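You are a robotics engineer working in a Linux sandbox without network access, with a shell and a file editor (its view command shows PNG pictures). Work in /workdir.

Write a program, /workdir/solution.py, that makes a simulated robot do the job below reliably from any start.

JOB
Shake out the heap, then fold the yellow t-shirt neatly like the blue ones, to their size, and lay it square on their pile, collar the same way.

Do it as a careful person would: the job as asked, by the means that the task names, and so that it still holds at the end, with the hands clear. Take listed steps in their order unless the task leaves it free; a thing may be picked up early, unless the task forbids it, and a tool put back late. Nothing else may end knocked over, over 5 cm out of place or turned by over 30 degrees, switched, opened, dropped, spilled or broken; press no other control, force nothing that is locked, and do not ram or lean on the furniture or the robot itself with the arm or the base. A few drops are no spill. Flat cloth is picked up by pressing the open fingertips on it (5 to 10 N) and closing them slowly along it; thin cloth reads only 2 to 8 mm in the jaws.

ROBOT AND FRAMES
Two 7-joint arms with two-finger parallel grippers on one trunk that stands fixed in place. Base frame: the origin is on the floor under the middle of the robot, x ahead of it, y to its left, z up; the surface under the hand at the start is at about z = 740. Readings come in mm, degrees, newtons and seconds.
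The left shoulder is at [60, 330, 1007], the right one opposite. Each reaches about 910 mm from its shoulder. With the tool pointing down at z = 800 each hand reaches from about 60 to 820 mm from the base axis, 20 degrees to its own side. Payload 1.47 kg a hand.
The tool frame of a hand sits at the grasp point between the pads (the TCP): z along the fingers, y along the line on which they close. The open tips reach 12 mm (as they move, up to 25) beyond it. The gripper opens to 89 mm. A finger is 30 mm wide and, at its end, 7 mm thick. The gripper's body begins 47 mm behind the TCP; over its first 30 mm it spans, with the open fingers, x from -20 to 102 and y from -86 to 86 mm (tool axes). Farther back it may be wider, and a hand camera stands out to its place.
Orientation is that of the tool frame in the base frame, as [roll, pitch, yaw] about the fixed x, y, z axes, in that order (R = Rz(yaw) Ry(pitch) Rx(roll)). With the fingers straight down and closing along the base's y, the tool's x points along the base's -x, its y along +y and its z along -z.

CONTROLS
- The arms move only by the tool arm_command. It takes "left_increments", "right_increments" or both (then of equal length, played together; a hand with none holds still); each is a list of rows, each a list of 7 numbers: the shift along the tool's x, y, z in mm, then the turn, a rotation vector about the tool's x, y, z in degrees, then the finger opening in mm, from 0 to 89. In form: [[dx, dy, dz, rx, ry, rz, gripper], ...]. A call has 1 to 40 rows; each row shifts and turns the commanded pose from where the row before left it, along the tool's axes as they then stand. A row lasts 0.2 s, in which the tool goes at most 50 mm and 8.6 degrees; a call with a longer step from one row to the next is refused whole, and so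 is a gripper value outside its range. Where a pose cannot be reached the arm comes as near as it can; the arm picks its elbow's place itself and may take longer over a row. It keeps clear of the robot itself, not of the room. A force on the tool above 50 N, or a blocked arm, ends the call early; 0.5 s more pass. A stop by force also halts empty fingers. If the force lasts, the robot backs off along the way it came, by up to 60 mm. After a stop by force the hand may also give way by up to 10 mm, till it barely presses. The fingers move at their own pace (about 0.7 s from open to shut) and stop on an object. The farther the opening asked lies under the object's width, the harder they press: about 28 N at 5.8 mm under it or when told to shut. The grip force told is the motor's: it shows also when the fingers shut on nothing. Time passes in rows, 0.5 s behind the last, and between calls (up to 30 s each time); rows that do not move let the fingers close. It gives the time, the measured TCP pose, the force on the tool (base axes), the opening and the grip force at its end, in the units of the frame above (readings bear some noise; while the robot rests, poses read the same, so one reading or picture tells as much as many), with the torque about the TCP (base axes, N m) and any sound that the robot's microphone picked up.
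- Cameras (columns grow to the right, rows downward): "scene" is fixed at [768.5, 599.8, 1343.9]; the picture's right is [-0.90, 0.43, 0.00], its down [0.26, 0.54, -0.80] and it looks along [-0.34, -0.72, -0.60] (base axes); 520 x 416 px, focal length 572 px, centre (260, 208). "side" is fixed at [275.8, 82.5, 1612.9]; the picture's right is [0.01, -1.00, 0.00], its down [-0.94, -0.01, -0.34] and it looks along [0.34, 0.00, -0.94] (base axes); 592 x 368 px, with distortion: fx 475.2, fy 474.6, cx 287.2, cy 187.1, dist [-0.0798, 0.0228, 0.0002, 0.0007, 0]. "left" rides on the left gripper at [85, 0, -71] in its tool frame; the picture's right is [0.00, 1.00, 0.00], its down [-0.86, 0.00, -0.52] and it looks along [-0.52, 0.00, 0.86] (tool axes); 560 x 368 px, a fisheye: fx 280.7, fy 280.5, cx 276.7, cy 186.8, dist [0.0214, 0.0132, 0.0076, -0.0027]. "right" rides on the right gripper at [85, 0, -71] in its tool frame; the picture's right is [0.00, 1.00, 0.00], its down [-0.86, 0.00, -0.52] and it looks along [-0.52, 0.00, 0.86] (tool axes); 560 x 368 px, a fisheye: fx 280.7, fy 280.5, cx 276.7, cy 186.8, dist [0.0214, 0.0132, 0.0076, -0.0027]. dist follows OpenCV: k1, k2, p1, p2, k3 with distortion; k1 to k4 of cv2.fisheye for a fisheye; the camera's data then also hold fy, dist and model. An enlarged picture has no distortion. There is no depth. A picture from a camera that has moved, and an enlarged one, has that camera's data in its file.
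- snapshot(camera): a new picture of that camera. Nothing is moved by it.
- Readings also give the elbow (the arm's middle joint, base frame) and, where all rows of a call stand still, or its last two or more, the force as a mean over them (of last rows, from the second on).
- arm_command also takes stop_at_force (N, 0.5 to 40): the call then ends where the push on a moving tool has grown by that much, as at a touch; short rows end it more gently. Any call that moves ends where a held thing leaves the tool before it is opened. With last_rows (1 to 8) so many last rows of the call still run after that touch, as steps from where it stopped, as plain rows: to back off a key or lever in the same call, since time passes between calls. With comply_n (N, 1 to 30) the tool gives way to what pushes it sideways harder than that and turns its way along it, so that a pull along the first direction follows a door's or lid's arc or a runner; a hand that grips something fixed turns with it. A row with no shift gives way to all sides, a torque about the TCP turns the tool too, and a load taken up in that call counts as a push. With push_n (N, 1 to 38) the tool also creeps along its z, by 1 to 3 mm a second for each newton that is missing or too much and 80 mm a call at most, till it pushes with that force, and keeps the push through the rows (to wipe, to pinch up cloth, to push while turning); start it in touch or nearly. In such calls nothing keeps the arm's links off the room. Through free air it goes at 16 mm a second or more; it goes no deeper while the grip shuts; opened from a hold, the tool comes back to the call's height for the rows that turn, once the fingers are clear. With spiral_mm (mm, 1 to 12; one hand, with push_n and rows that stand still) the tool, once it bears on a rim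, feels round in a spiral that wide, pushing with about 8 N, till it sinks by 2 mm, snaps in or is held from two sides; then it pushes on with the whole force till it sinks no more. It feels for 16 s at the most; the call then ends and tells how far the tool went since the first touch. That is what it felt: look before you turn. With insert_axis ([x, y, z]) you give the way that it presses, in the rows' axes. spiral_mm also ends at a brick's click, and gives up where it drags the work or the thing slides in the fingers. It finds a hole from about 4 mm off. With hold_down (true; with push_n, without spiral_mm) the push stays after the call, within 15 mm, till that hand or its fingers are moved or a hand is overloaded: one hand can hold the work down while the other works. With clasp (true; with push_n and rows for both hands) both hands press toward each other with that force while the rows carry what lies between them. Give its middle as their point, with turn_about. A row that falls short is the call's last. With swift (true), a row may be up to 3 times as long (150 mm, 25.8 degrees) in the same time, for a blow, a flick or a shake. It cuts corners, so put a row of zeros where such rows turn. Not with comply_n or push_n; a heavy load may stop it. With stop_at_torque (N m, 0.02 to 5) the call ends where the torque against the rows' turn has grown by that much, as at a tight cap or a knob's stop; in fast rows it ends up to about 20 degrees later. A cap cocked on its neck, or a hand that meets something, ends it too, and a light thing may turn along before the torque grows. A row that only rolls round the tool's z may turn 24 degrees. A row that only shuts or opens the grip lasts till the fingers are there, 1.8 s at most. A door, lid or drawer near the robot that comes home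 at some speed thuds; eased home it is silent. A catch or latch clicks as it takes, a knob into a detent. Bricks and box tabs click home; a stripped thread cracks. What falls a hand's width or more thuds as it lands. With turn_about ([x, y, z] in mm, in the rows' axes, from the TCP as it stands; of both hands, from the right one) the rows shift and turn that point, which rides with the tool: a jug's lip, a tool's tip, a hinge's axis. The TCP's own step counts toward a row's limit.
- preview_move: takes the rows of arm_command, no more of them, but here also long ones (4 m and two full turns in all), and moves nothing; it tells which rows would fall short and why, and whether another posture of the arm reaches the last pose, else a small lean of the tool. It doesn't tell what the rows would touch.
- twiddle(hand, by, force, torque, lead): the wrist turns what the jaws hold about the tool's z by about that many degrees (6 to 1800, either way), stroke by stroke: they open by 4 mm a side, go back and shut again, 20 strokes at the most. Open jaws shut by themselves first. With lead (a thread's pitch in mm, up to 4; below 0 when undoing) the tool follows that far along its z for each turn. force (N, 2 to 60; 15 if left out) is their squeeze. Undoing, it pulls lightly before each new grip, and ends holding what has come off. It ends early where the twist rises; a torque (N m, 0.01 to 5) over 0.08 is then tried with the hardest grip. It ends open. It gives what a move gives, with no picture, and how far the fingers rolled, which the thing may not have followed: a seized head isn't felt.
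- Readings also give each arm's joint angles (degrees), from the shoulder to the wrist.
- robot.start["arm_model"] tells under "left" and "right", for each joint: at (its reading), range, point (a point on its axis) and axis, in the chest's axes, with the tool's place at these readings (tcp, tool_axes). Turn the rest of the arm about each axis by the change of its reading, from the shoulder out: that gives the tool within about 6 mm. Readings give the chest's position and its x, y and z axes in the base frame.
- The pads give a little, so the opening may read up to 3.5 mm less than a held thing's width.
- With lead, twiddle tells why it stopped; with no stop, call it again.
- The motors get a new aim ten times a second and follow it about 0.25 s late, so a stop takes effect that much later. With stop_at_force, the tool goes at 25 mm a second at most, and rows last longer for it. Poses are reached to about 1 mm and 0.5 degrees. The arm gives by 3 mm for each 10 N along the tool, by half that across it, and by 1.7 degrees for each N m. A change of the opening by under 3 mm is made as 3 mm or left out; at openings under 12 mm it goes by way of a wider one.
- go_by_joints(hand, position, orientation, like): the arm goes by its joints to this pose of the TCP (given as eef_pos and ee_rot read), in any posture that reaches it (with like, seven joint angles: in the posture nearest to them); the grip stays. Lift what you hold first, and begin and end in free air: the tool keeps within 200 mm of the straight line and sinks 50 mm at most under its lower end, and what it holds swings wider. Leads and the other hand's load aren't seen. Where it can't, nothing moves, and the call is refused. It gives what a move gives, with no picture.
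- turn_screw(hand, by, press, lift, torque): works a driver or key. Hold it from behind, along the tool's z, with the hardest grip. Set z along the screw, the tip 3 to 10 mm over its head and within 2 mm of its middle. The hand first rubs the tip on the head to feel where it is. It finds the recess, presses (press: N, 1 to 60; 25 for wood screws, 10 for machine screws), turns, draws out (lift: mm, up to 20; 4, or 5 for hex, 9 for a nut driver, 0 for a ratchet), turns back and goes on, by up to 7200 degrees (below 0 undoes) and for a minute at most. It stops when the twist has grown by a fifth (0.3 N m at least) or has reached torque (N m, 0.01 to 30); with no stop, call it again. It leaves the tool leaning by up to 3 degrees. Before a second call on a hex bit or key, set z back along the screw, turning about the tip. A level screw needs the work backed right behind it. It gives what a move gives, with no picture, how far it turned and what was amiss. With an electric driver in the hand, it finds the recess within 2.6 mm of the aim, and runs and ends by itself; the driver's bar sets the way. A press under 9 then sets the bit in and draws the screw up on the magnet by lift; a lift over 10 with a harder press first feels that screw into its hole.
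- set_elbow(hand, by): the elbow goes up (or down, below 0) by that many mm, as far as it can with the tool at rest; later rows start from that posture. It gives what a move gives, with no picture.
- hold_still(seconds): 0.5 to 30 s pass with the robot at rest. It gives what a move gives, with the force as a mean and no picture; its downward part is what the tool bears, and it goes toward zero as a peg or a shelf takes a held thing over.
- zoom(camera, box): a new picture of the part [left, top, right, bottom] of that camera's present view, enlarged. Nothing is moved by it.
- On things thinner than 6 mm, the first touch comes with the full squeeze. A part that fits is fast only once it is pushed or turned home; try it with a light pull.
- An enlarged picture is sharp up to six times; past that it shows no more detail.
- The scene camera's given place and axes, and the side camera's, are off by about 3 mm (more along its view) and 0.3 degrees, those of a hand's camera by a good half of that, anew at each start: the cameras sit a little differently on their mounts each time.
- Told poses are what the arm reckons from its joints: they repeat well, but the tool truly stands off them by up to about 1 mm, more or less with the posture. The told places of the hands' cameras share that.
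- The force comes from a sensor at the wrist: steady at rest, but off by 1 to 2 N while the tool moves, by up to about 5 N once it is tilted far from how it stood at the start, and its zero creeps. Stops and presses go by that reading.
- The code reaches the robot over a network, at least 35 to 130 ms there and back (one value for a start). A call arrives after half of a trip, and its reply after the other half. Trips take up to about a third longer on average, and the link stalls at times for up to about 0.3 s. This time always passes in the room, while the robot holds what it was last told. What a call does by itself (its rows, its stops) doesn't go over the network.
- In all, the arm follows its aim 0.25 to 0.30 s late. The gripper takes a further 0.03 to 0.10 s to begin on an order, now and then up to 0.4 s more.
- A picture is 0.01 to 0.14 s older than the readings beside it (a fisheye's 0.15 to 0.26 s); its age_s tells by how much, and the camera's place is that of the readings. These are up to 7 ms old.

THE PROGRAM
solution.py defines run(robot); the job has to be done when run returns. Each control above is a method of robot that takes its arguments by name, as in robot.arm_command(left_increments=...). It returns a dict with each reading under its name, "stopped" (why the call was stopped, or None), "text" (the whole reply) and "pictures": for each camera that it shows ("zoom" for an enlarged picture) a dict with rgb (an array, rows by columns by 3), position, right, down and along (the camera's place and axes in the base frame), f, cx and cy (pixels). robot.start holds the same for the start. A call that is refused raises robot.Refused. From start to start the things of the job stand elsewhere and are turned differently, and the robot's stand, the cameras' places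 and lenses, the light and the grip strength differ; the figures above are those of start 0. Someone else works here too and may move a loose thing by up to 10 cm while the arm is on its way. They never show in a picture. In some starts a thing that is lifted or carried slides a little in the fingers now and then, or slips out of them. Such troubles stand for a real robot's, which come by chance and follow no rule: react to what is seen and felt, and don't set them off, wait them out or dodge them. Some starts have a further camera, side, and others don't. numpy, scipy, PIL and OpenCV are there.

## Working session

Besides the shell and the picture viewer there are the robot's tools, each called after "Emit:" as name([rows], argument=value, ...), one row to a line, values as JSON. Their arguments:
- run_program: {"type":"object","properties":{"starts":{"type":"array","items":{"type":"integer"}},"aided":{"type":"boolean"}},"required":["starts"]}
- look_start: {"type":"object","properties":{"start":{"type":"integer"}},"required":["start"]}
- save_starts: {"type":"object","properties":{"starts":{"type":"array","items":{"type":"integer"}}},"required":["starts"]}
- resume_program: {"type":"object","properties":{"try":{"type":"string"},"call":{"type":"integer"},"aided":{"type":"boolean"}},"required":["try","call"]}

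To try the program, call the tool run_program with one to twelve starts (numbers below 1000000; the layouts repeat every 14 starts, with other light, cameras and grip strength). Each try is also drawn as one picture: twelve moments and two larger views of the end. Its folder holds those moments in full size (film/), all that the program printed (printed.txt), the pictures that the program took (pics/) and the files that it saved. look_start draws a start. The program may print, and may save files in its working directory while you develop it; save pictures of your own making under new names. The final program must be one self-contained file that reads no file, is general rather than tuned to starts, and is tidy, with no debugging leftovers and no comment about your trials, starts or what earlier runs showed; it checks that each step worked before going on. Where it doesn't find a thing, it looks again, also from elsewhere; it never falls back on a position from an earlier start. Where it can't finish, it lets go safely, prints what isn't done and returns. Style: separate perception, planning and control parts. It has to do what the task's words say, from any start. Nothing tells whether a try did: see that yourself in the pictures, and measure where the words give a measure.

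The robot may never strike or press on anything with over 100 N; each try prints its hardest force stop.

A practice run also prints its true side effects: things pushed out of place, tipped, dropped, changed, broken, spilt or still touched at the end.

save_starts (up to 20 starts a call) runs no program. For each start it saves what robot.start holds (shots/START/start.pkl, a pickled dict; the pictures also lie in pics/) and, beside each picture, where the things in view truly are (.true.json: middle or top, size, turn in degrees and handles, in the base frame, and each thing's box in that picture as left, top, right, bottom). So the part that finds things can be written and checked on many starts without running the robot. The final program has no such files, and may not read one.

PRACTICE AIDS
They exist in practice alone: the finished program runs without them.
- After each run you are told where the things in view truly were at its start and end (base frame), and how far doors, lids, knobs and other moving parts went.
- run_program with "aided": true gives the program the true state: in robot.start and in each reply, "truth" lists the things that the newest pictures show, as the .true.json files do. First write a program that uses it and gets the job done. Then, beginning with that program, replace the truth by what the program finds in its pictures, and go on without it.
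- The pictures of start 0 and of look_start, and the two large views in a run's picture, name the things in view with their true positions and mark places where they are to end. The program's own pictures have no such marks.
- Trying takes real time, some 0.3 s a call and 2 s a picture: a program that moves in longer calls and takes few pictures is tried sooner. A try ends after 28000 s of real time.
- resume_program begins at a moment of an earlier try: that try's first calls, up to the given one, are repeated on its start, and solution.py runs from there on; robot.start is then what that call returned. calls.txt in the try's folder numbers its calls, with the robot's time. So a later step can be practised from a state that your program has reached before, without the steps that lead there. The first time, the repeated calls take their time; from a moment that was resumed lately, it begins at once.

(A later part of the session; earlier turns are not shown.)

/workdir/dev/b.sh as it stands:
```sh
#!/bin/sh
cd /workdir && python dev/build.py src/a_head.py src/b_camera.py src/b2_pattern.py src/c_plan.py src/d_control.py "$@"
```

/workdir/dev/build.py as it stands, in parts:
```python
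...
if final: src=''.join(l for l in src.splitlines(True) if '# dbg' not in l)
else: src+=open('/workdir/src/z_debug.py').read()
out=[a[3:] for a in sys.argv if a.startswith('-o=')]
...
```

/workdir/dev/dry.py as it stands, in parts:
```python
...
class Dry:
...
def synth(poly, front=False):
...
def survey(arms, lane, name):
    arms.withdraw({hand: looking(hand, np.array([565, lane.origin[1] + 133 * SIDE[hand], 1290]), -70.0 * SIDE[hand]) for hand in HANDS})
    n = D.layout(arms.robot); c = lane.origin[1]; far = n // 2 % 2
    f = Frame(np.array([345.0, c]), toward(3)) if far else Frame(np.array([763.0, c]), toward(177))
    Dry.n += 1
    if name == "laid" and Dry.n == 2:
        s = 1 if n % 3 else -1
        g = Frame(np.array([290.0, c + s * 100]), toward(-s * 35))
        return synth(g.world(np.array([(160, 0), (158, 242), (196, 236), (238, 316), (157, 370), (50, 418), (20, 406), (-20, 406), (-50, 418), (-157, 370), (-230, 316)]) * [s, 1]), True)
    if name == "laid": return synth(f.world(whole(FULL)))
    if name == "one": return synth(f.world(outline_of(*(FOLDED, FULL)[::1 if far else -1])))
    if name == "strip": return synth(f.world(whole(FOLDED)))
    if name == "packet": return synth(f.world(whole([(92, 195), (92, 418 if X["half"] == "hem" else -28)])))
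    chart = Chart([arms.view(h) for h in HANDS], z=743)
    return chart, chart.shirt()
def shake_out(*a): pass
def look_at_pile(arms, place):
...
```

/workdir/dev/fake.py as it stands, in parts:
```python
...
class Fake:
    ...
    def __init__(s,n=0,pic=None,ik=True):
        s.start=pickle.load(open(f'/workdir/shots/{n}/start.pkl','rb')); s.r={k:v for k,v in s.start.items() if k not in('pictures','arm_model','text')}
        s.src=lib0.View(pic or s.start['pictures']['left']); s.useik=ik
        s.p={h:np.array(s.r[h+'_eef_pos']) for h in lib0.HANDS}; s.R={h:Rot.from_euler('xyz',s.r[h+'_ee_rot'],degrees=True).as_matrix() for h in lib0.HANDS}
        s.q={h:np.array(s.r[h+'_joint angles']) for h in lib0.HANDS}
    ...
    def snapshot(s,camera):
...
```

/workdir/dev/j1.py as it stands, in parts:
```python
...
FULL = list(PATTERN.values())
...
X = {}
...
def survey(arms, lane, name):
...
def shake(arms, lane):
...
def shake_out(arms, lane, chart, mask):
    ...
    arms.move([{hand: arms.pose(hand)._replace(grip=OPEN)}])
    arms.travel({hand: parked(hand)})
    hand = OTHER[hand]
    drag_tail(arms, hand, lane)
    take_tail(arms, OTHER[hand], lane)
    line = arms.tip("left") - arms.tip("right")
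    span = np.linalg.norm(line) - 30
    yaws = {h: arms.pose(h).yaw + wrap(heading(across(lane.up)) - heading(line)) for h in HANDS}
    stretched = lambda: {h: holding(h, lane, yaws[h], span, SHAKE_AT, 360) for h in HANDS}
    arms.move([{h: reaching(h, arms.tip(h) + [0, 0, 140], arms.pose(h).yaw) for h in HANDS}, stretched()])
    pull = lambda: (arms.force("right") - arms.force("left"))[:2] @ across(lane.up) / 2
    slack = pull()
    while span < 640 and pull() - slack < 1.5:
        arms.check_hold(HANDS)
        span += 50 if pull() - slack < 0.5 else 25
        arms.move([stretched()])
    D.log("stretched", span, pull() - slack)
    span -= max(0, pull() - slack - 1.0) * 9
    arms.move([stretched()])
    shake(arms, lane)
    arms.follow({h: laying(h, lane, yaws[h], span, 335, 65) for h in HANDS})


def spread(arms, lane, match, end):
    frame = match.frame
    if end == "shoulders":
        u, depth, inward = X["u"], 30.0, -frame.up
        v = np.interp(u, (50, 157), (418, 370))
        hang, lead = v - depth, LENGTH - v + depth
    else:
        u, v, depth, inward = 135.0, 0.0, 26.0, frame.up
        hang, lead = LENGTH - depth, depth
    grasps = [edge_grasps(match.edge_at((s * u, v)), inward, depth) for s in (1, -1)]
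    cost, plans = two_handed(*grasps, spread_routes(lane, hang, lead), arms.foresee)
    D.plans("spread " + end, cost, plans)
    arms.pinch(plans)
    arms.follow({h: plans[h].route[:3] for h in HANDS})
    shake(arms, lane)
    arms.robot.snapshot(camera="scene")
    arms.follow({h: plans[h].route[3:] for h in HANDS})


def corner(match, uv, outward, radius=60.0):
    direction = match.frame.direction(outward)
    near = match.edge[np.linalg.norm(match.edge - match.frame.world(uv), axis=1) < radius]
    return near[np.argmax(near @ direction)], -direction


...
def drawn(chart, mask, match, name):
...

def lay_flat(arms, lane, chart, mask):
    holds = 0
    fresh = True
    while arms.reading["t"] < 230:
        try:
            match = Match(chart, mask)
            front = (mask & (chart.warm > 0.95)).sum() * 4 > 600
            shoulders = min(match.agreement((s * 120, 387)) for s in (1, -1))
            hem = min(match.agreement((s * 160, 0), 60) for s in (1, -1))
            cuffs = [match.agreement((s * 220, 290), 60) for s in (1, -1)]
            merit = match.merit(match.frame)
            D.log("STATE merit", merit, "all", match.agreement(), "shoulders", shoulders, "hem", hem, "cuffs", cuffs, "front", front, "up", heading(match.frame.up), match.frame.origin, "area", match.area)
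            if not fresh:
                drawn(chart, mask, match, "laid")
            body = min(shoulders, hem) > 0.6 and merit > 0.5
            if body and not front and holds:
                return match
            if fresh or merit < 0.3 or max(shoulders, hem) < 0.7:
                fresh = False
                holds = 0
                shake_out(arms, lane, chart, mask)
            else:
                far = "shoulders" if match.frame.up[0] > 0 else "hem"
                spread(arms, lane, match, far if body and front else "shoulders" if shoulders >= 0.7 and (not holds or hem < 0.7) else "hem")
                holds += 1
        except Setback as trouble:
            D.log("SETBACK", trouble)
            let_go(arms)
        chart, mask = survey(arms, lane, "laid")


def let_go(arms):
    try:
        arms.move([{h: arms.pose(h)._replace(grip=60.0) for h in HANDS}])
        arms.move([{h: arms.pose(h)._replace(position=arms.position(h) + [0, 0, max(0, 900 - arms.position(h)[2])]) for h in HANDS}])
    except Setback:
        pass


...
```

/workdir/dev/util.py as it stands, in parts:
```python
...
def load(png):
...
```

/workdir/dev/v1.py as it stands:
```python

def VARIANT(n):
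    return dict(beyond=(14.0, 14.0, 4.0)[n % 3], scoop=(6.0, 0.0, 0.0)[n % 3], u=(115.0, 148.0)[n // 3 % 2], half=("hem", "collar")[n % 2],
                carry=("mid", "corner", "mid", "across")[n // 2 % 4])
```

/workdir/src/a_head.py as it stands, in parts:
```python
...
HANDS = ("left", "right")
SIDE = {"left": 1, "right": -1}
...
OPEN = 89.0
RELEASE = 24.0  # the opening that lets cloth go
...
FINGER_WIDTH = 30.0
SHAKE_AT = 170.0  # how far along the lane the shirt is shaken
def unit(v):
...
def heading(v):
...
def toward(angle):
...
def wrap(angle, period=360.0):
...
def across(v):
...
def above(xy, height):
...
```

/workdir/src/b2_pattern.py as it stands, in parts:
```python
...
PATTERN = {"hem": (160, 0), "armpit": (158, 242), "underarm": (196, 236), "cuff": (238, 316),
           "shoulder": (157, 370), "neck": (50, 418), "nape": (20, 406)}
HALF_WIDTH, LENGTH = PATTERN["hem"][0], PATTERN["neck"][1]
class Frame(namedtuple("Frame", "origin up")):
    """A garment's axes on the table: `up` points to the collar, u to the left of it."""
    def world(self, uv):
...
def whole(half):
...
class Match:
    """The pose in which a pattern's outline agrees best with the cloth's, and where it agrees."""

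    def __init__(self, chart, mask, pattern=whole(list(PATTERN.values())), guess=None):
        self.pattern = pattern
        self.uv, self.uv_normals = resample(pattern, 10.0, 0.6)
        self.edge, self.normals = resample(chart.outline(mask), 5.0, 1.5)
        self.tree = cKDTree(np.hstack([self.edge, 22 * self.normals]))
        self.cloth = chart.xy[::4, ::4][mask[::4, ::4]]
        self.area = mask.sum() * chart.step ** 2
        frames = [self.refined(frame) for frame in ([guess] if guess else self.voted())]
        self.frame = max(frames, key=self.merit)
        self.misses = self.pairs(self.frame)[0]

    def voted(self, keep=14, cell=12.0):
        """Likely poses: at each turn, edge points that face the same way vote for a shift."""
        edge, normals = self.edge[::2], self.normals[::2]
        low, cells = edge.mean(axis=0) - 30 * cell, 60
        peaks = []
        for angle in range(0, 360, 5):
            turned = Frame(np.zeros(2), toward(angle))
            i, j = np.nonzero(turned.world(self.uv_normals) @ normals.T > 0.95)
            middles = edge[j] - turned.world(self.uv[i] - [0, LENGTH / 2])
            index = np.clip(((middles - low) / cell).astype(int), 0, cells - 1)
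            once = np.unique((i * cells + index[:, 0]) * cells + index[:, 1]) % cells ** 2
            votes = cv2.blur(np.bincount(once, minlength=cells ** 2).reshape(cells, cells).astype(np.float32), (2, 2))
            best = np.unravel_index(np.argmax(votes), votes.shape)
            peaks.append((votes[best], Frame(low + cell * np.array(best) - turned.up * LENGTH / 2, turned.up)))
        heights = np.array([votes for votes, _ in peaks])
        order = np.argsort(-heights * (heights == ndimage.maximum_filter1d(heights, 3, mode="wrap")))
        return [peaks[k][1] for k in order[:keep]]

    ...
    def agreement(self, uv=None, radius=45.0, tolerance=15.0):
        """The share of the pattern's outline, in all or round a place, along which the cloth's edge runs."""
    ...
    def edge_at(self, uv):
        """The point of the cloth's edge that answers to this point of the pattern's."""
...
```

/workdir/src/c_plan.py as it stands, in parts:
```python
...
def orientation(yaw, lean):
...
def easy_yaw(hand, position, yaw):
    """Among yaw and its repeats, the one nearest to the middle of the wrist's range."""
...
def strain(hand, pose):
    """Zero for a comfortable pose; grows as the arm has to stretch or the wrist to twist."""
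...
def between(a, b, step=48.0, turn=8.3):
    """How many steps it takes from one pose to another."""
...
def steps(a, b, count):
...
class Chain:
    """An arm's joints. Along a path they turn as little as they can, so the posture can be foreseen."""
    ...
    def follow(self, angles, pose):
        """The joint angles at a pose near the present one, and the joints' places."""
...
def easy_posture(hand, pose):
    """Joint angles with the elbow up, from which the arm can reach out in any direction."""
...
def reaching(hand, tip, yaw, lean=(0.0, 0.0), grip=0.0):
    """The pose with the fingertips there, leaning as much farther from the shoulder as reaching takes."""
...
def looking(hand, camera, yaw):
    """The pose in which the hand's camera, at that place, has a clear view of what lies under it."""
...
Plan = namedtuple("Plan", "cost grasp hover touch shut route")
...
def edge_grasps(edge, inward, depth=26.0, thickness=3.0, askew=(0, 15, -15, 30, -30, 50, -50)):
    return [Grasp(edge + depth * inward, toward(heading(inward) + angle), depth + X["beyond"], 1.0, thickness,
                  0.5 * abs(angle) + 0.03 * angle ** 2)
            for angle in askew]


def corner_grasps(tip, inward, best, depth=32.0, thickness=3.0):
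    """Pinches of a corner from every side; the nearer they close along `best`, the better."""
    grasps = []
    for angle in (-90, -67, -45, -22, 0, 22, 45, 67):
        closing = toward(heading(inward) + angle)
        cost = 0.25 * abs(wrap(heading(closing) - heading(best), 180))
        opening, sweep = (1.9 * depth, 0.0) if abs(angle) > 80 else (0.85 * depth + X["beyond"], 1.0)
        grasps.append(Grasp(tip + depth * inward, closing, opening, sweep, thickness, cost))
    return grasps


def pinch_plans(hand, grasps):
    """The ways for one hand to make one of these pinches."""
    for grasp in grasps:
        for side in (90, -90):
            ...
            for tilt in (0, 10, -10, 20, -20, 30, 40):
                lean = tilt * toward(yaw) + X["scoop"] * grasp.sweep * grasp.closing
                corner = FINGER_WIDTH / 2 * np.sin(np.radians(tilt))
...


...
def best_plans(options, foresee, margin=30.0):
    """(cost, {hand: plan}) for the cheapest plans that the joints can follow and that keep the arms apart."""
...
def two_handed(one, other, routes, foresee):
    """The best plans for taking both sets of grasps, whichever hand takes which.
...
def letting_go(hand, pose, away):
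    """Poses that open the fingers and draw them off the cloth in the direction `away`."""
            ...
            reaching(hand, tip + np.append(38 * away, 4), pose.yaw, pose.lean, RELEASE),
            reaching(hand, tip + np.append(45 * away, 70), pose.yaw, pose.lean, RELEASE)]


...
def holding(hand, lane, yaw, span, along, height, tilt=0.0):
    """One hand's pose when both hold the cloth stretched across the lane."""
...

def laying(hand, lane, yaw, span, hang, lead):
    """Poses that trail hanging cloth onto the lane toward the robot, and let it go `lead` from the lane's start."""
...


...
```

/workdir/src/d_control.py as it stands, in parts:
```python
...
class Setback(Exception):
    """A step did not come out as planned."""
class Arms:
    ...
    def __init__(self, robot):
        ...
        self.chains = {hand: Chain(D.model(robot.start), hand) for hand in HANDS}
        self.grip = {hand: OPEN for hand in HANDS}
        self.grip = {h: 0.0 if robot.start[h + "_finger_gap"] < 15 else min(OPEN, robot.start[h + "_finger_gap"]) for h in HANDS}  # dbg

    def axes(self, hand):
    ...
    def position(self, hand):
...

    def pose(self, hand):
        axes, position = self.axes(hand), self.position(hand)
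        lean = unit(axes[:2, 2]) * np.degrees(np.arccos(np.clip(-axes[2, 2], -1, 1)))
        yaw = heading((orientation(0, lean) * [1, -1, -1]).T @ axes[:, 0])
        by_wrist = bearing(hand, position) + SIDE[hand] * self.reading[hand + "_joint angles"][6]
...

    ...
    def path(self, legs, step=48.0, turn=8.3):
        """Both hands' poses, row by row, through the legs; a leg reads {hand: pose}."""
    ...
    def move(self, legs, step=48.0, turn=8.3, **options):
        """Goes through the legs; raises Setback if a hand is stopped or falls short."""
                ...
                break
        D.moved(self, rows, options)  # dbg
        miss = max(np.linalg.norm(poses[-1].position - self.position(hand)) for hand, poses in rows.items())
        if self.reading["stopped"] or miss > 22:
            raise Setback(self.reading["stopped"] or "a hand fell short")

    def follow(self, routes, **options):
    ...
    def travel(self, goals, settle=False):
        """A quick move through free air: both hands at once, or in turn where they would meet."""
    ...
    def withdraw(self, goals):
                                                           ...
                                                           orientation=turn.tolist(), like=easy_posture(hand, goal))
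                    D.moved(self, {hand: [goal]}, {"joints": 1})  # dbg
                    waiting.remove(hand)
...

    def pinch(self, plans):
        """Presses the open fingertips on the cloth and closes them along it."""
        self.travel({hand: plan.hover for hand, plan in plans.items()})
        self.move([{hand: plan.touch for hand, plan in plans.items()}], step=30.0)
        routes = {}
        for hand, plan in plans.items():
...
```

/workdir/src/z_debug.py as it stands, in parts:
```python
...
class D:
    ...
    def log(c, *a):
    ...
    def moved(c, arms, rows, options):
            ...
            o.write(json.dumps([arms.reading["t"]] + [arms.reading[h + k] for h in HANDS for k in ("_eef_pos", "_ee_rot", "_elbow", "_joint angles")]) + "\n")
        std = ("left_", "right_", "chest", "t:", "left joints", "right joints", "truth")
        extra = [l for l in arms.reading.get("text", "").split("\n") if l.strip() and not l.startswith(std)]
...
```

```bash
cd /workdir && python - <<'E'
p='src/b2_pattern.py'; s=open(p).read()
s=s.replace("pattern=whole(list(PATTERN.values())), guess=None):","pattern=whole(list(PATTERN.values())), guess=None, about=None):")
s=s.replace("([guess] if guess else self.voted())]","([guess] if guess else self.voted(about))]")
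s=s.replace("def voted(self, keep=14, cell=12.0):","def voted(self, about, keep=14, cell=12.0):")
s=s.replace("for angle in range(0, 360, 5):\n            turned","for angle in range(0, 360, 5) if about is None else heading(about) + np.arange(-25, 26, 5):\n            turned")
s=s.replace("""        order = np.argsort(-heights * (heights == ndimage.maximum_filter1d(heights, 3, mode="wrap")))
""","""        order = np.argsort(-heights * (heights == ndimage.maximum_filter1d(heights, 3, mode="wrap")), kind="stable")
""")
open(p,'w').write(s)

p='src/c_plan.py'; s=open(p).read()
i=s.index("def laying(")
s=s[:i]+'''def laying(hand, lane, yaw, span, hang, end, way):
    """Poses that trail hanging cloth onto the lane, going along it (way 1) or back (-1), and let it go at `end`."""
    poses = [holding(hand, lane, yaw, span, end - way * along, height, -way * tilt)
             for along, height, tilt in ((hang + 55, hang + 85, 0), (hang + 10, hang + 35, 0), (hang / 2 + 60, hang / 2 + 25, 15),
                                         (85, 50, 28), (0, 14, 36))]
    return poses + letting_go(hand, poses[-1], way * lane.up)


def spread_routes(lane, hang, end, way):
    """Routes that lift cloth by two points till it hangs free over the lane, then lay it down."""
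    def for_points(left, right):
        span, turn = np.linalg.norm(left - right), wrap(heading(across(lane.up)) - heading(left - right))

        def routes(hand, plan):
            yaw = plan.shut.yaw + turn
            middle = (left + right) / 2
            halfway = Frame((middle + lane.world([0, SHAKE_AT])) / 2, toward(heading(lane.up) - turn / 2))
            yield 0.3 * abs(turn), [reaching(hand, above(plan.grasp.point, 110), plan.shut.yaw, plan.shut.lean),
                                    holding(hand, halfway, yaw - turn / 2, span, 0, hang / 2 + 90),
                                    holding(hand, lane, yaw, span, SHAKE_AT, hang + 85),
                                    *laying(hand, lane, yaw, span, hang, end, way)]
        return routes
    return for_points


def stroke_plans(hand, start, end, height):
    """Ways to brush with both fingertips, side by side and just clear of the table, from one point to another."""
    onward = unit(end - start)
    for flip in (0, 180):
        yaw = easy_yaw(hand, (start + end) / 2, heading(onward) + flip)
        for tilt in (10, 0, 25):
            poses = [reaching(hand, above(point, rise), yaw, -tilt * onward, 40.0)
                     for point, rise in ((start, 60), (start, height), (end, height), (end + 15 * onward, 70))]
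            for k in (1, 2):
                axes = orientation(yaw, poses[k].lean)
                dip = abs(axes[2, 0]) * FINGER_WIDTH / 2 + abs(axes[2, 1]) * 25 - 1.4
                poses[k] = poses[k]._replace(position=poses[k].position + [0, 0, dip])
            cost = 0.5 * abs(tilt - 10) + max(strain(hand, pose) + 3 * abs(pose.lean @ across(onward)) for pose in poses)
            yield Plan(cost, None, *poses[:3], poses[3:])
'''
s=s.replace('depth + X["beyond"]','depth + 12').replace('0.85 * depth + X["beyond"]','0.85 * depth + 12').replace('lean = tilt * toward(yaw) + X["scoop"] * grasp.sweep * grasp.closing','lean = tilt * toward(yaw)')
open(p,'w').write(s)

p='src/d_control.py'; s=open(p).read()
s=s.replace('''        self.grip = {hand: OPEN for hand in HANDS}
''','''        self.grip = {hand: OPEN for hand in HANDS}
        self.aim = {}  # the poses last asked for, which the readings lag behind
''')
s=s.replace('''    def pose(self, hand):
        axes,''','''    def pose(self, hand):
        if hand in self.aim:
            return self.aim[hand]
        axes,''')
s=s.replace('''        D.moved(self, rows, options)  # dbg
        miss = max(np.linalg.norm(poses[-1].position - self.position(hand)) for hand, poses in rows.items())
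        if self.reading["stopped"] or miss > 22:
            raise Setback(self.reading["stopped"] or "a hand fell short")
''','''        self.aim = {}
        D.moved(self, rows, options)  # dbg
        miss = max(np.linalg.norm(poses[-1].position - self.position(hand)) for hand, poses in rows.items())
        if self.reading["stopped"] or miss > 22:
            raise Setback(self.reading["stopped"] or "a hand fell short")
        if "push_n" not in options and "out of reach" not in self.reading["text"]:
            self.aim = {hand: poses[-1] for hand, poses in rows.items()}
''')
s=s.replace('''                    D.moved(self, {hand: [goal]}''','''                    self.aim = {}
                    D.moved(self, {hand: [goal]}''')
s=s.replace('''        self.move([{hand: plan.touch for hand, plan in plans.items()}], step=30.0)
''','''        self.descend(plans)
''')
s=s.replace('''    def pinch(self, plans):''','''    def descend(self, plans):
        """From the plans' hovering poses to their touching poses, the last part slowly."""
        self.follow({hand: [plan.touch._replace(position=plan.touch.position + rise * unit(plan.hover.position - plan.touch.position))
                            for rise in (22, 8, 0)] for hand, plan in plans.items()})

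    def pinch(self, plans):''')
open(p,'w').write(s)
p='src/z_debug.py'; s=open(p).read()
s=s.replace('"right joints", "truth")','"right joints", "truth", "stops so far")')
open(p,'w').write(s)

s=open('dev/j1.py').read()
s=s.replace("laying(h, lane, yaws[h], span, 335, 65)","laying(h, lane, yaws[h], span, 315, 65, -1)").replace("SHAKE_AT, 360)","SHAKE_AT, 380)")
i=s.index("def spread("); j=s.index("def corner(")
s=s[:i]+'''def spread(arms, lane, match, end, flip=True):
    """Returns the direction in which the collar should now point."""
    frame = match.frame
    if end == "shoulders":
        u, depth, inward = 125.0, 30.0, -frame.up
        v = np.interp(u, (50, 157), (418, 370))
        hang, way = v - depth, -1
    else:
        u, v, depth, inward = 135.0, 0.0, 26.0, frame.up
        hang, way = LENGTH - depth, 1 if flip == (frame.up @ lane.up > 0) else -1
    grasps = [edge_grasps(match.edge_at((s * u, v)), inward, depth) for s in (1, -1)]
    cost, plans = two_handed(*grasps, spread_routes(lane, hang, hang + 30 if way > 0 else LENGTH - hang, way), arms.foresee)
    D.plans(f"spread {end} {way}", cost, plans)
    arms.pinch(plans)
    arms.follow({h: plans[h].route[:3] for h in HANDS})
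    shake(arms, lane)
    arms.follow({h: plans[h].route[3:4] for h in HANDS})
    arms.robot.snapshot(camera="scene")
    arms.follow({h: plans[h].route[4:] for h in HANDS})
    return lane.up * way * (1 if end == "shoulders" else -1)


STROKES = {"sleeves": ((95, 312), (262, 283)), "hem": ((95, 90), (115, -20)), "collar": ((80, 315), (95, 425))}


def brush(arms, match, part):
    strokes = sorted((match.frame.world(np.array(STROKES[part]) * [s, 1]) for s in (1, -1)), key=lambda line: -line[0][1])
    options = {hand: sorted(stroke_plans(hand, *line, X["brush"]), key=lambda plan: plan.cost) for hand, line in zip(HANDS, strokes)}
    cost, plans = best_plans(options, arms.foresee)
    D.log("BRUSH", part, cost)
    arms.travel({hand: plan.hover for hand, plan in plans.items()})
    arms.descend(plans)
    arms.follow({hand: [plan.shut, *plan.route] for hand, plan in plans.items()}, step=25.0)


'''+s[j:]
i=s.index("def lay_flat("); j=s.index("def let_go(")
s=s[:i]+'''def lay_flat(arms, lane, chart, mask):
    last, about, holds = "heap", None, 0
    while arms.reading["t"] < 270:
        try:
            match = Match(chart, mask, about=about)
            front = (mask & (chart.warm > 0.95)).sum() * 4 > 600
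            shoulders = min(match.agreement((s * 120, 387)) for s in (1, -1))
            hem = min(match.agreement((s * 160, 0), 60) for s in (1, -1))
            cuffs = [match.agreement((s * 220, 290), 60) for s in (1, -1)]
            collar = match.agreement((0, 410), 75)
            merit = match.merit(match.frame)
            D.log("STATE", last, "merit", merit, "all", match.agreement(), "shoulders", shoulders, "hem", hem, "cuffs", cuffs, "collar", collar, "front", front, "up", heading(match.frame.up), match.frame.origin, "area", match.area)
            if last != "heap":
                drawn(chart, mask, match, "laid")
            flaws = [part for part, score in (("sleeves", min(cuffs)), ("hem", hem), ("collar", collar)) if score < 0.7]
            if last == "hem" and flaws and merit > 0.4:
                for part in flaws:
                    brush(arms, match, part)
                last = "brush"
            elif last in ("hem", "brush") and not front and merit > 0.5 and (not flaws or holds >= 2):
                return match
            elif last == "heap" or merit < 0.2 or about is None and max(shoulders, hem) < 0.7:
                last, about, holds = "shake", None, 0
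                shake_out(arms, lane, chart, mask)
            else:
                last = "hem" if hem >= 0.7 or about is not None else "shoulders"
                about = spread(arms, lane, match, last)
                holds += last == "hem"
        except Setback as trouble:
            D.log("SETBACK", trouble)
            about = None
            let_go(arms)
        chart, mask = survey(arms, lane, "laid")


'''+s[j:]
open('dev/j2.py','w').write(s)
open('dev/v2.py','w').write('''

def VARIANT(n):
    return dict(brush=(4.0, 7.0)[n // 2 % 2], half=("hem", "collar", "hem")[n % 3], carry=("mid", "mid", "mid", "corner")[n % 4])
''')
s=open('dev/fake.py').read()
s=s.replace("s.src=lib0","s.r['text']=''; s.src=lib0")
open('dev/fake.py','w').write(s)
s=open('dev/dry.py').read()
s=s.replace('''    if name == "laid": return synth(f.world(whole(FULL)))''','''    if name == "laid":
        near = Dry.up[0] > 0
        f = Frame(np.array([345.0, c]), toward(3)) if near else Frame(np.array([790.0, c]), toward(177))
        Dry.f = f
        Dry.k += 1
        return synth(f.world(whole(FULL if Dry.k > 4 else [(160, 0), (158, 242), (190, 350), (157, 370), (50, 418), (20, 406)])), Dry.k < 4 + n % 2 * 2)
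    f, far = Dry.f, Dry.f.up[0] > 0''').replace("    n = 0\n","    n = 0; k = 0; f = Frame(np.zeros(2), toward(0))\n",1)
s+='''_spread = spread
def spread(*a):
    Dry.up = _spread(*a)
    return Dry.up
'''
open('dev/dry.py','w').write(s)
E
dev/b.sh dev/j2.py dev/v2.py dev/dry.py && for n in 0 1 2 5; do echo == $n; timeout 250 python dev/fake.py $n 2>&1 | cut -c1-200 | tail -8; grep -E "PLAN.*(left|right)|SETBACK|BRUSH" tmp/fake/log.txt | cut -c1-150 | awk '/right/{next}{print}'; done
```

```text
== 0
reach 45.1 left 40 [311. 205. 844.] [ 41. -45. -17. 179. -78.  27.  18.]
  12.7     1s PLAN spread shoulders -1 177 left at [508,277] closing -130 sweep 1 open 42 yaw -40 lean [23,-19] cost 43 end lean [36,0]
  33.5     2s PLAN spread hem -1 287 left at [770,203] closing -168 sweep 1 open 38 yaw -78 lean [6,-29] cost 33 end lean [36,0]
  54.7     2s BRUSH sleeves 1.67
  65.7     2s PLAN spread hem 1 1.78 left at [364,211] closing 3 sweep 1 open 38 yaw -87 lean [0,0] cost 0.89 end lean [14,-9]
  86.3     2s BRUSH sleeves 0
  97.1     3s PLAN side 102 left at [772,209] closing -160 sweep 1 open 39 yaw -70 lean [10,-28] cost 57 end lean [12,-1]
 111.3     4s PLAN side 115 left at [472,-121] closing 50 sweep 1 open 39 yaw -40 lean [8,-6] cost 15.14 end lean [6,-32]
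 125.7     5s PLAN half hem 82 left at [767,139] closing -160 sweep 1 open 41 yaw -70 lean [14,-38] cost 41 end lean [14,-38]
 141.3     5s PLAN stack mid 0.31 left at [560,82] closing 177 sweep 1 open 48 yaw -93 lean [0,0] cost 0.31 end lean [36,0]
== 1
  12.7     1s PLAN spread shoulders -1 130 left at [653,-23] closing 115 sweep 1 open 42 yaw -155 lean [18,9] cost 82 end lean [36,0]
  33.7     2s PLAN spread hem -1 249 left at [770,110] closing -168 sweep 1 open 38 yaw -78 lean [8,-39] cost 39 end lean [36,0]
  55.1     2s BRUSH sleeves 2.08
  66.1     3s PLAN spread hem 1 1.78 left at [364,115] closing 3 sweep 1 open 38 yaw -87 lean [0,0] cost 0.89 end lean [16,-16]
  86.7     3s BRUSH sleeves 0
  97.5     4s PLAN spread hem -1 247 left at [770,106] closing -168 sweep 1 open 38 yaw -78 lean [8,-39] cost 39 end lean [36,0]
 118.9     5s PLAN side 34 left at [642,198] closing -80 sweep 1 open 39 yaw 10 lean [0,0] cost 16.57 end lean [12,8]
 133.7     7s PLAN side 48 left at [376,-160] closing 115 sweep 1 open 39 yaw 25 lean [-9,-4] cost 11.5 end lean [-8,-32]
 148.3     8s PLAN half collar 69 left at [715,63] closing -110 sweep 1 open 41 yaw -20 lean [9,-3] cost 23 end lean [32,-2]
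 163.7     8s PLAN stack mid 404 left at [504,-15.9] closing -177 sweep 1 open 48 yaw -87 lean [0,0] cost 19.23 end lean [35,10]
== 2
reach 44.7 left 40 [311. 205. 844.] [ 41. -45. -17. 179. -78.  27.  18.]
  12.7     1s PLAN spread shoulders -1 81 left at [653,74] closing 145 sweep 1 open 42 yaw -125 lean [-11,-16] cost 22 end lean [36,0]
  33.1     2s PLAN spread hem -1 288 left at [770,203] closing -168 sweep 1 open 38 yaw -78 lean [6,-29] cost 33 end lean [36,0]
  54.3     2s BRUSH sleeves 1.67
  65.3     3s PLAN spread hem 1 1.78 left at [364,211] closing 3 sweep 1 open 38 yaw -87 lean [0,0] cost 0.89 end lean [14,-9]
  85.9     3s BRUSH sleeves 0
  96.7     4s PLAN side 102 left at [772,209] closing -160 sweep 1 open 39 yaw -70 lean [10,-28] cost 57 end lean [12,-1]
 110.9     5s PLAN side 115 left at [472,-121] closing 50 sweep 1 open 39 yaw -40 lean [8,-6] cost 15.14 end lean [6,-32]
 125.3     6s PLAN half hem 82 left at [767,139] closing -160 sweep 1 open 41 yaw -70 lean [14,-38] cost 41 end lean [14,-38]
 140.9     6s PLAN stack mid 48 left at [560,82] closing 177 sweep 1 open 48 yaw 87 lean [0,0] cost 5.11 end lean [36,6]
== 5
  12.7     1s PLAN spread shoulders -1 130 left at [653,-23] closing 115 sweep 1 open 42 yaw -155 lean [18,9] cost 82 end lean [36,0]
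  33.7     2s PLAN spread hem -1 249 left at [770,110] closing -168 sweep 1 open 38 yaw -78 lean [8,-39] cost 39 end lean [36,0]
  55.1     2s BRUSH sleeves 2.08
  66.1     3s PLAN spread hem 1 1.78 left at [364,115] closing 3 sweep 1 open 38 yaw -87 lean [0,0] cost 0.89 end lean [16,-16]
  86.7     3s BRUSH sleeves 0
  97.5     3s PLAN spread hem -1 247 left at [770,106] closing -168 sweep 1 open 38 yaw -78 lean [8,-39] cost 39 end lean [36,0]
 118.9     5s PLAN side 34 left at [642,198] closing -80 sweep 1 open 39 yaw 10 lean [0,0] cost 16.57 end lean [12,8]
 133.7     6s PLAN side 48 left at [376,-160] closing 115 sweep 1 open 39 yaw 25 lean [-9,-4] cost 11.5 end lean [-8,-32]
 148.3     7s PLAN half hem 54 left at [367,43] closing -20 sweep 1 open 41 yaw 70 lean [-3,-9] cost 29 end lean [2,-25]
 164.1     7s PLAN stack mid 15.04 left at [574,-12.53] closing 3 sweep 1 open 48 yaw -87 lean [0,0] cost 15.04 end lean [32,-16]
```

```bash
cd /workdir && python - <<'E'
p='src/c_plan.py'; s=open(p).read()
s=s.replace("reaching(hand, tip + np.append(45 * away, 70), pose.yaw, pose.lean, RELEASE)","reaching(hand, tip + np.append(42 * away, 75), pose.yaw, pose.lean / 2, RELEASE)")
s=s.replace("(85, 50, 28), (0, 14, 36))]","(85, 50, 25), (0, 14, 32))]")
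open(p,'w').write(s)
s=open('dev/j2.py').read()
s=s.replace("hang + 30 if way > 0 else LENGTH - hang, way","hang + 35 if way > 0 else LENGTH - hang + 6, way")
open('dev/j2.py','w').write(s)
E
dev/b.sh dev/j2.py dev/v2.py dev/dry.py && for n in 0 1 4; do echo == $n; timeout 250 python dev/fake.py $n 2>&1 | cut -c1-200 | tail -8; grep -E "PLAN (spread|stack)|SETBACK" tmp/fake/log.txt | cut -c1-150 ; done;  dev/b.sh dev/j2.py dev/v2.py
```

```text
== 0
  12.7     1s PLAN spread shoulders -1 180 left at [508,277] closing -130 sweep 1 open 42 yaw -40 lean [23,-19] cost 43 end lean [16,0]
  12.7     1s PLAN spread shoulders -1 180 right at [653,69] closing -130 sweep 1 open 42 yaw 140 lean [15,-13] cost 137 end lean [16,0]
  33.7     2s PLAN spread hem -1 273 left at [770,203] closing -168 sweep 1 open 38 yaw -78 lean [6,-29] cost 33 end lean [16,0]
  33.7     2s PLAN spread hem -1 273 right at [757,-68] closing 162 sweep 1 open 38 yaw 72 lean [9,29] cost 33 end lean [16,0]
  66.1     3s PLAN spread hem 1 1.78 left at [364,211] closing 3 sweep 1 open 38 yaw -87 lean [0,0] cost 0.89 end lean [14,-5]
  66.1     3s PLAN spread hem 1 1.78 right at [378,-59] closing 3 sweep 1 open 38 yaw 93 lean [0,0] cost 0.89 end lean [19,13]
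 142.5     6s PLAN stack mid 0.31 left at [560,82] closing 177 sweep 1 open 48 yaw -93 lean [0,0] cost 0.31 end lean [18,0]
== 1
  12.7     1s PLAN spread shoulders -1 130 left at [653,-23] closing 115 sweep 1 open 42 yaw -155 lean [18,9] cost 82 end lean [16,0]
  12.7     1s PLAN spread shoulders -1 130 right at [509,-232] closing 160 sweep 1 open 42 yaw 70 lean [14,38] cost 49 end lean [16,0]
  33.9     2s PLAN spread hem -1 255 left at [770,110] closing -168 sweep 1 open 38 yaw -78 lean [8,-39] cost 39 end lean [16,0]
  33.9     2s PLAN spread hem -1 255 right at [756,-165] closing 162 sweep 1 open 38 yaw 72 lean [6,19] cost 27 end lean [16,0]
  66.5     3s PLAN spread hem 1 1.78 left at [364,115] closing 3 sweep 1 open 38 yaw -87 lean [0,0] cost 0.89 end lean [18,-10]
  66.5     3s PLAN spread hem 1 1.78 right at [378,-155] closing 3 sweep 1 open 38 yaw 93 lean [0,0] cost 0.89 end lean [18,8]
  97.7     4s PLAN spread hem -1 253 left at [770,106] closing -168 sweep 1 open 38 yaw -78 lean [8,-39] cost 39 end lean [16,0]
  97.7     4s PLAN spread hem -1 253 right at [757,-164] closing 162 sweep 1 open 38 yaw 72 lean [6,19] cost 27 end lean [16,0]
 164.5     9s PLAN stack mid 400 left at [504,-15.9] closing -177 sweep 1 open 48 yaw -87 lean [0,0] cost 19.23 end lean [17,5]
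== 4
  12.7     1s PLAN spread shoulders -1 130 left at [653,-23] closing 115 sweep 1 open 42 yaw -155 lean [18,9] cost 82 end lean [16,0]
  12.7     1s PLAN spread shoulders -1 130 right at [509,-232] closing 160 sweep 1 open 42 yaw 70 lean [14,38] cost 49 end lean [16,0]
  33.9     2s PLAN spread hem -1 255 left at [770,110] closing -168 sweep 1 open 38 yaw -78 lean [8,-39] cost 39 end lean [16,0]
  33.9     2s PLAN spread hem -1 255 right at [756,-165] closing 162 sweep 1 open 38 yaw 72 lean [6,19] cost 27 end lean [16,0]
  66.5     3s PLAN spread hem 1 1.78 left at [364,115] closing 3 sweep 1 open 38 yaw -87 lean [0,0] cost 0.89 end lean [18,-10]
  66.5     3s PLAN spread hem 1 1.78 right at [378,-155] closing 3 sweep 1 open 38 yaw 93 lean [0,0] cost 0.89 end lean [18,8]
 142.1     7s PLAN stack mid 7.84 left at [630,-15.9] closing -3 sweep 1 open 48 yaw 87 lean [0,0] cost 7.84 end lean [16,-8]
```

```bash
cd /workdir && cat > tmp/t1.py <<'E'
import sys,pickle; sys.path.insert(0,'/workdir')
import numpy as np, solution as S
st=pickle.load(open('shots/0/start.pkl','rb'))
for c in (70,-25):
  lane=S.Frame(np.array([345.,c]),np.array([1.,0]))
  for hand,yaw in (('left',-90),('right',90)):
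    ch=S.Chain(st,hand)
    p0=S.looking(hand,np.array([565,c+133*S.SIDE[hand],1290]),-70.*S.SIDE[hand])
    q=np.array(S.easy_posture(hand,p0))
    for _ in range(10): q,_p=ch.follow(q,p0)
    route=[S.holding(hand,lane,yaw,270,410,10,30),S.holding(hand,lane,yaw,270,170,477)]+S.laying(hand,lane,yaw,270,392,32,-1)
    p=p0
    for g in route:
        for p in S.steps(p,g,S.between(p,g)): q,_p=ch.follow(q,p)
        print(c,hand,g.position.round(),g.lean.round(),round(S.strain(hand,g)),q.round())
E
python tmp/t1.py
```

```text
70 left [742. 205. 772.] [30.  0.] 0 [ 25.  46. -15.  99.  14.   7. -86.]
70 left [ 515.  205. 1242.] [0. 0.] 0 [ 36.  13. -27.  55.   6. 113. -78.]
70 left [ 806.  208. 1234.] [47. -8.] 0 [ 25.  30. -26.  57.  19.  48. -89.]
70 left [ 766.  207. 1188.] [33. -6.] 0 [ 25.  30. -26.  55.  17.  64. -87.]
70 left [627. 205. 985.] [15.  0.] 0 [ 41.  11. -29. 106.   3.  49. -79.]
70 left [451. 205. 813.] [25.  0.] 0 [ 39.  -0. -28. 154. -63.   5. -17.]
70 left [364. 205. 775.] [32.  0.] 0 [  44.   -4.  -24.  161. -125.   14.   51.]
70 left [364. 205. 775.] [32.  0.] 0 [  44.   -4.  -24.  161. -125.   14.   52.]
70 left [326. 205. 779.] [32.  0.] 0 [  44.  -12.  -22.  169. -118.   17.   46.]
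70 left [328. 205. 853.] [16.  0.] 0 [ 49. -37. -26. 171. -41.  35. -32.]
70 right [742. -65. 772.] [30.  0.] 0 [ 36.  52. -17.  86.  -2.  16. -59.]
70 right [ 512.  -67. 1242.] [8. 5.] 0 [ 41.  13. -14.  57.   4. 101. -62.]
70 right [ 805.  -72. 1232.] [51. 18.] 0 [ 28.  34. -15.  54.  13.  39. -77.]
70 right [ 764.  -70. 1186.] [37. 13.] 0 [ 29.  33. -16.  53.  11.  56. -74.]
70 right [627. -65. 985.] [15.  0.] 0 [ 42.  20. -18.  93.  -0.  54. -64.]
70 right [451. -65. 813.] [25.  0.] 0 [ 62.  10. -28. 141. -46.  13. -11.]
70 right [364. -65. 775.] [32.  0.] 0 [ 79.   8. -36. 149. -88.  17.  40.]
70 right [364. -65. 775.] [32.  0.] 0 [ 79.   8. -36. 149. -88.  17.  40.]
70 right [326. -65. 779.] [32.  0.] 0 [ 83.   3. -33. 154. -86.  22.  41.]
70 right [328. -65. 853.] [16.  0.] 0 [ 85. -15. -38. 153. -39.  34. -11.]
-25 left [742. 110. 772.] [30.  0.] 0 [ 33.  50. -17.  92.   2.  12. -66.]
-25 left [ 513.  111. 1242.] [ 5. -3.] 0 [ 39.  12. -18.  57.   4. 105. -67.]
-25 left [ 805.  115. 1233.] [ 49. -14.] 0 [ 26.  33. -18.  54.  15.  44. -80.]
-25 left [ 765.  114. 1187.] [ 34. -11.] 0 [ 27.  33. -19.  52.  13.  61. -78.]
-25 left [627. 110. 985.] [15.  0.] 0 [ 42.  17. -21.  98.   1.  52. -68.]
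-25 left [451. 110. 813.] [25.  0.] 0 [ 56.   6. -29. 146. -53.  11. -11.]
-25 left [364. 110. 775.] [32.  0.] 0 [  68.    3.  -30.  154. -100.   17.   44.]
-25 left [364. 110. 775.] [32.  0.] 0 [  68.    3.  -30.  154. -100.   17.   44.]
-25 left [326. 110. 779.] [32.  0.] 0 [ 71.  -3. -28. 160. -95.  22.  43.]
-25 left [328. 110. 853.] [16.  0.] 0 [ 75. -22. -34. 159. -43.  35. -14.]
-25 right [ 742. -160.  772.] [30.  0.] 0 [ 29.  47. -16.  96.   7.   9. -76.]
-25 right [ 514. -160. 1242.] [3. 1.] 0 [ 38.  11. -22.  57.   5. 109. -72.]
-25 right [ 806. -164. 1234.] [47. 10.] 0 [ 25.  33. -22.  52.  17.  49. -84.]
-25 right [ 765. -163. 1187.] [35.  8.] 0 [ 28.  29. -23.  59.  15.  58. -83.]
-25 right [ 627. -160.  985.] [15.  0.] 0 [ 41.  14. -25. 103.   2.  50. -74.]
-25 right [ 451. -160.  813.] [25.  0.] 0 [ 48.   2. -29. 150. -60.   8. -12.]
-25 right [ 364. -160.  775.] [32.  0.] 0 [  54.   -1.  -26.  158. -112.   16.   47.]
-25 right [ 364. -160.  775.] [32.  0.] 0 [  54.   -1.  -26.  158. -112.   16.   48.]
-25 right [ 326. -160.  779.] [32.  0.] 0 [  56.   -8.  -24.  165. -106.   21.   44.]
-25 right [ 328. -160.  853.] [16.  0.] 0 [ 62. -30. -30. 166. -43.  35. -21.]
```

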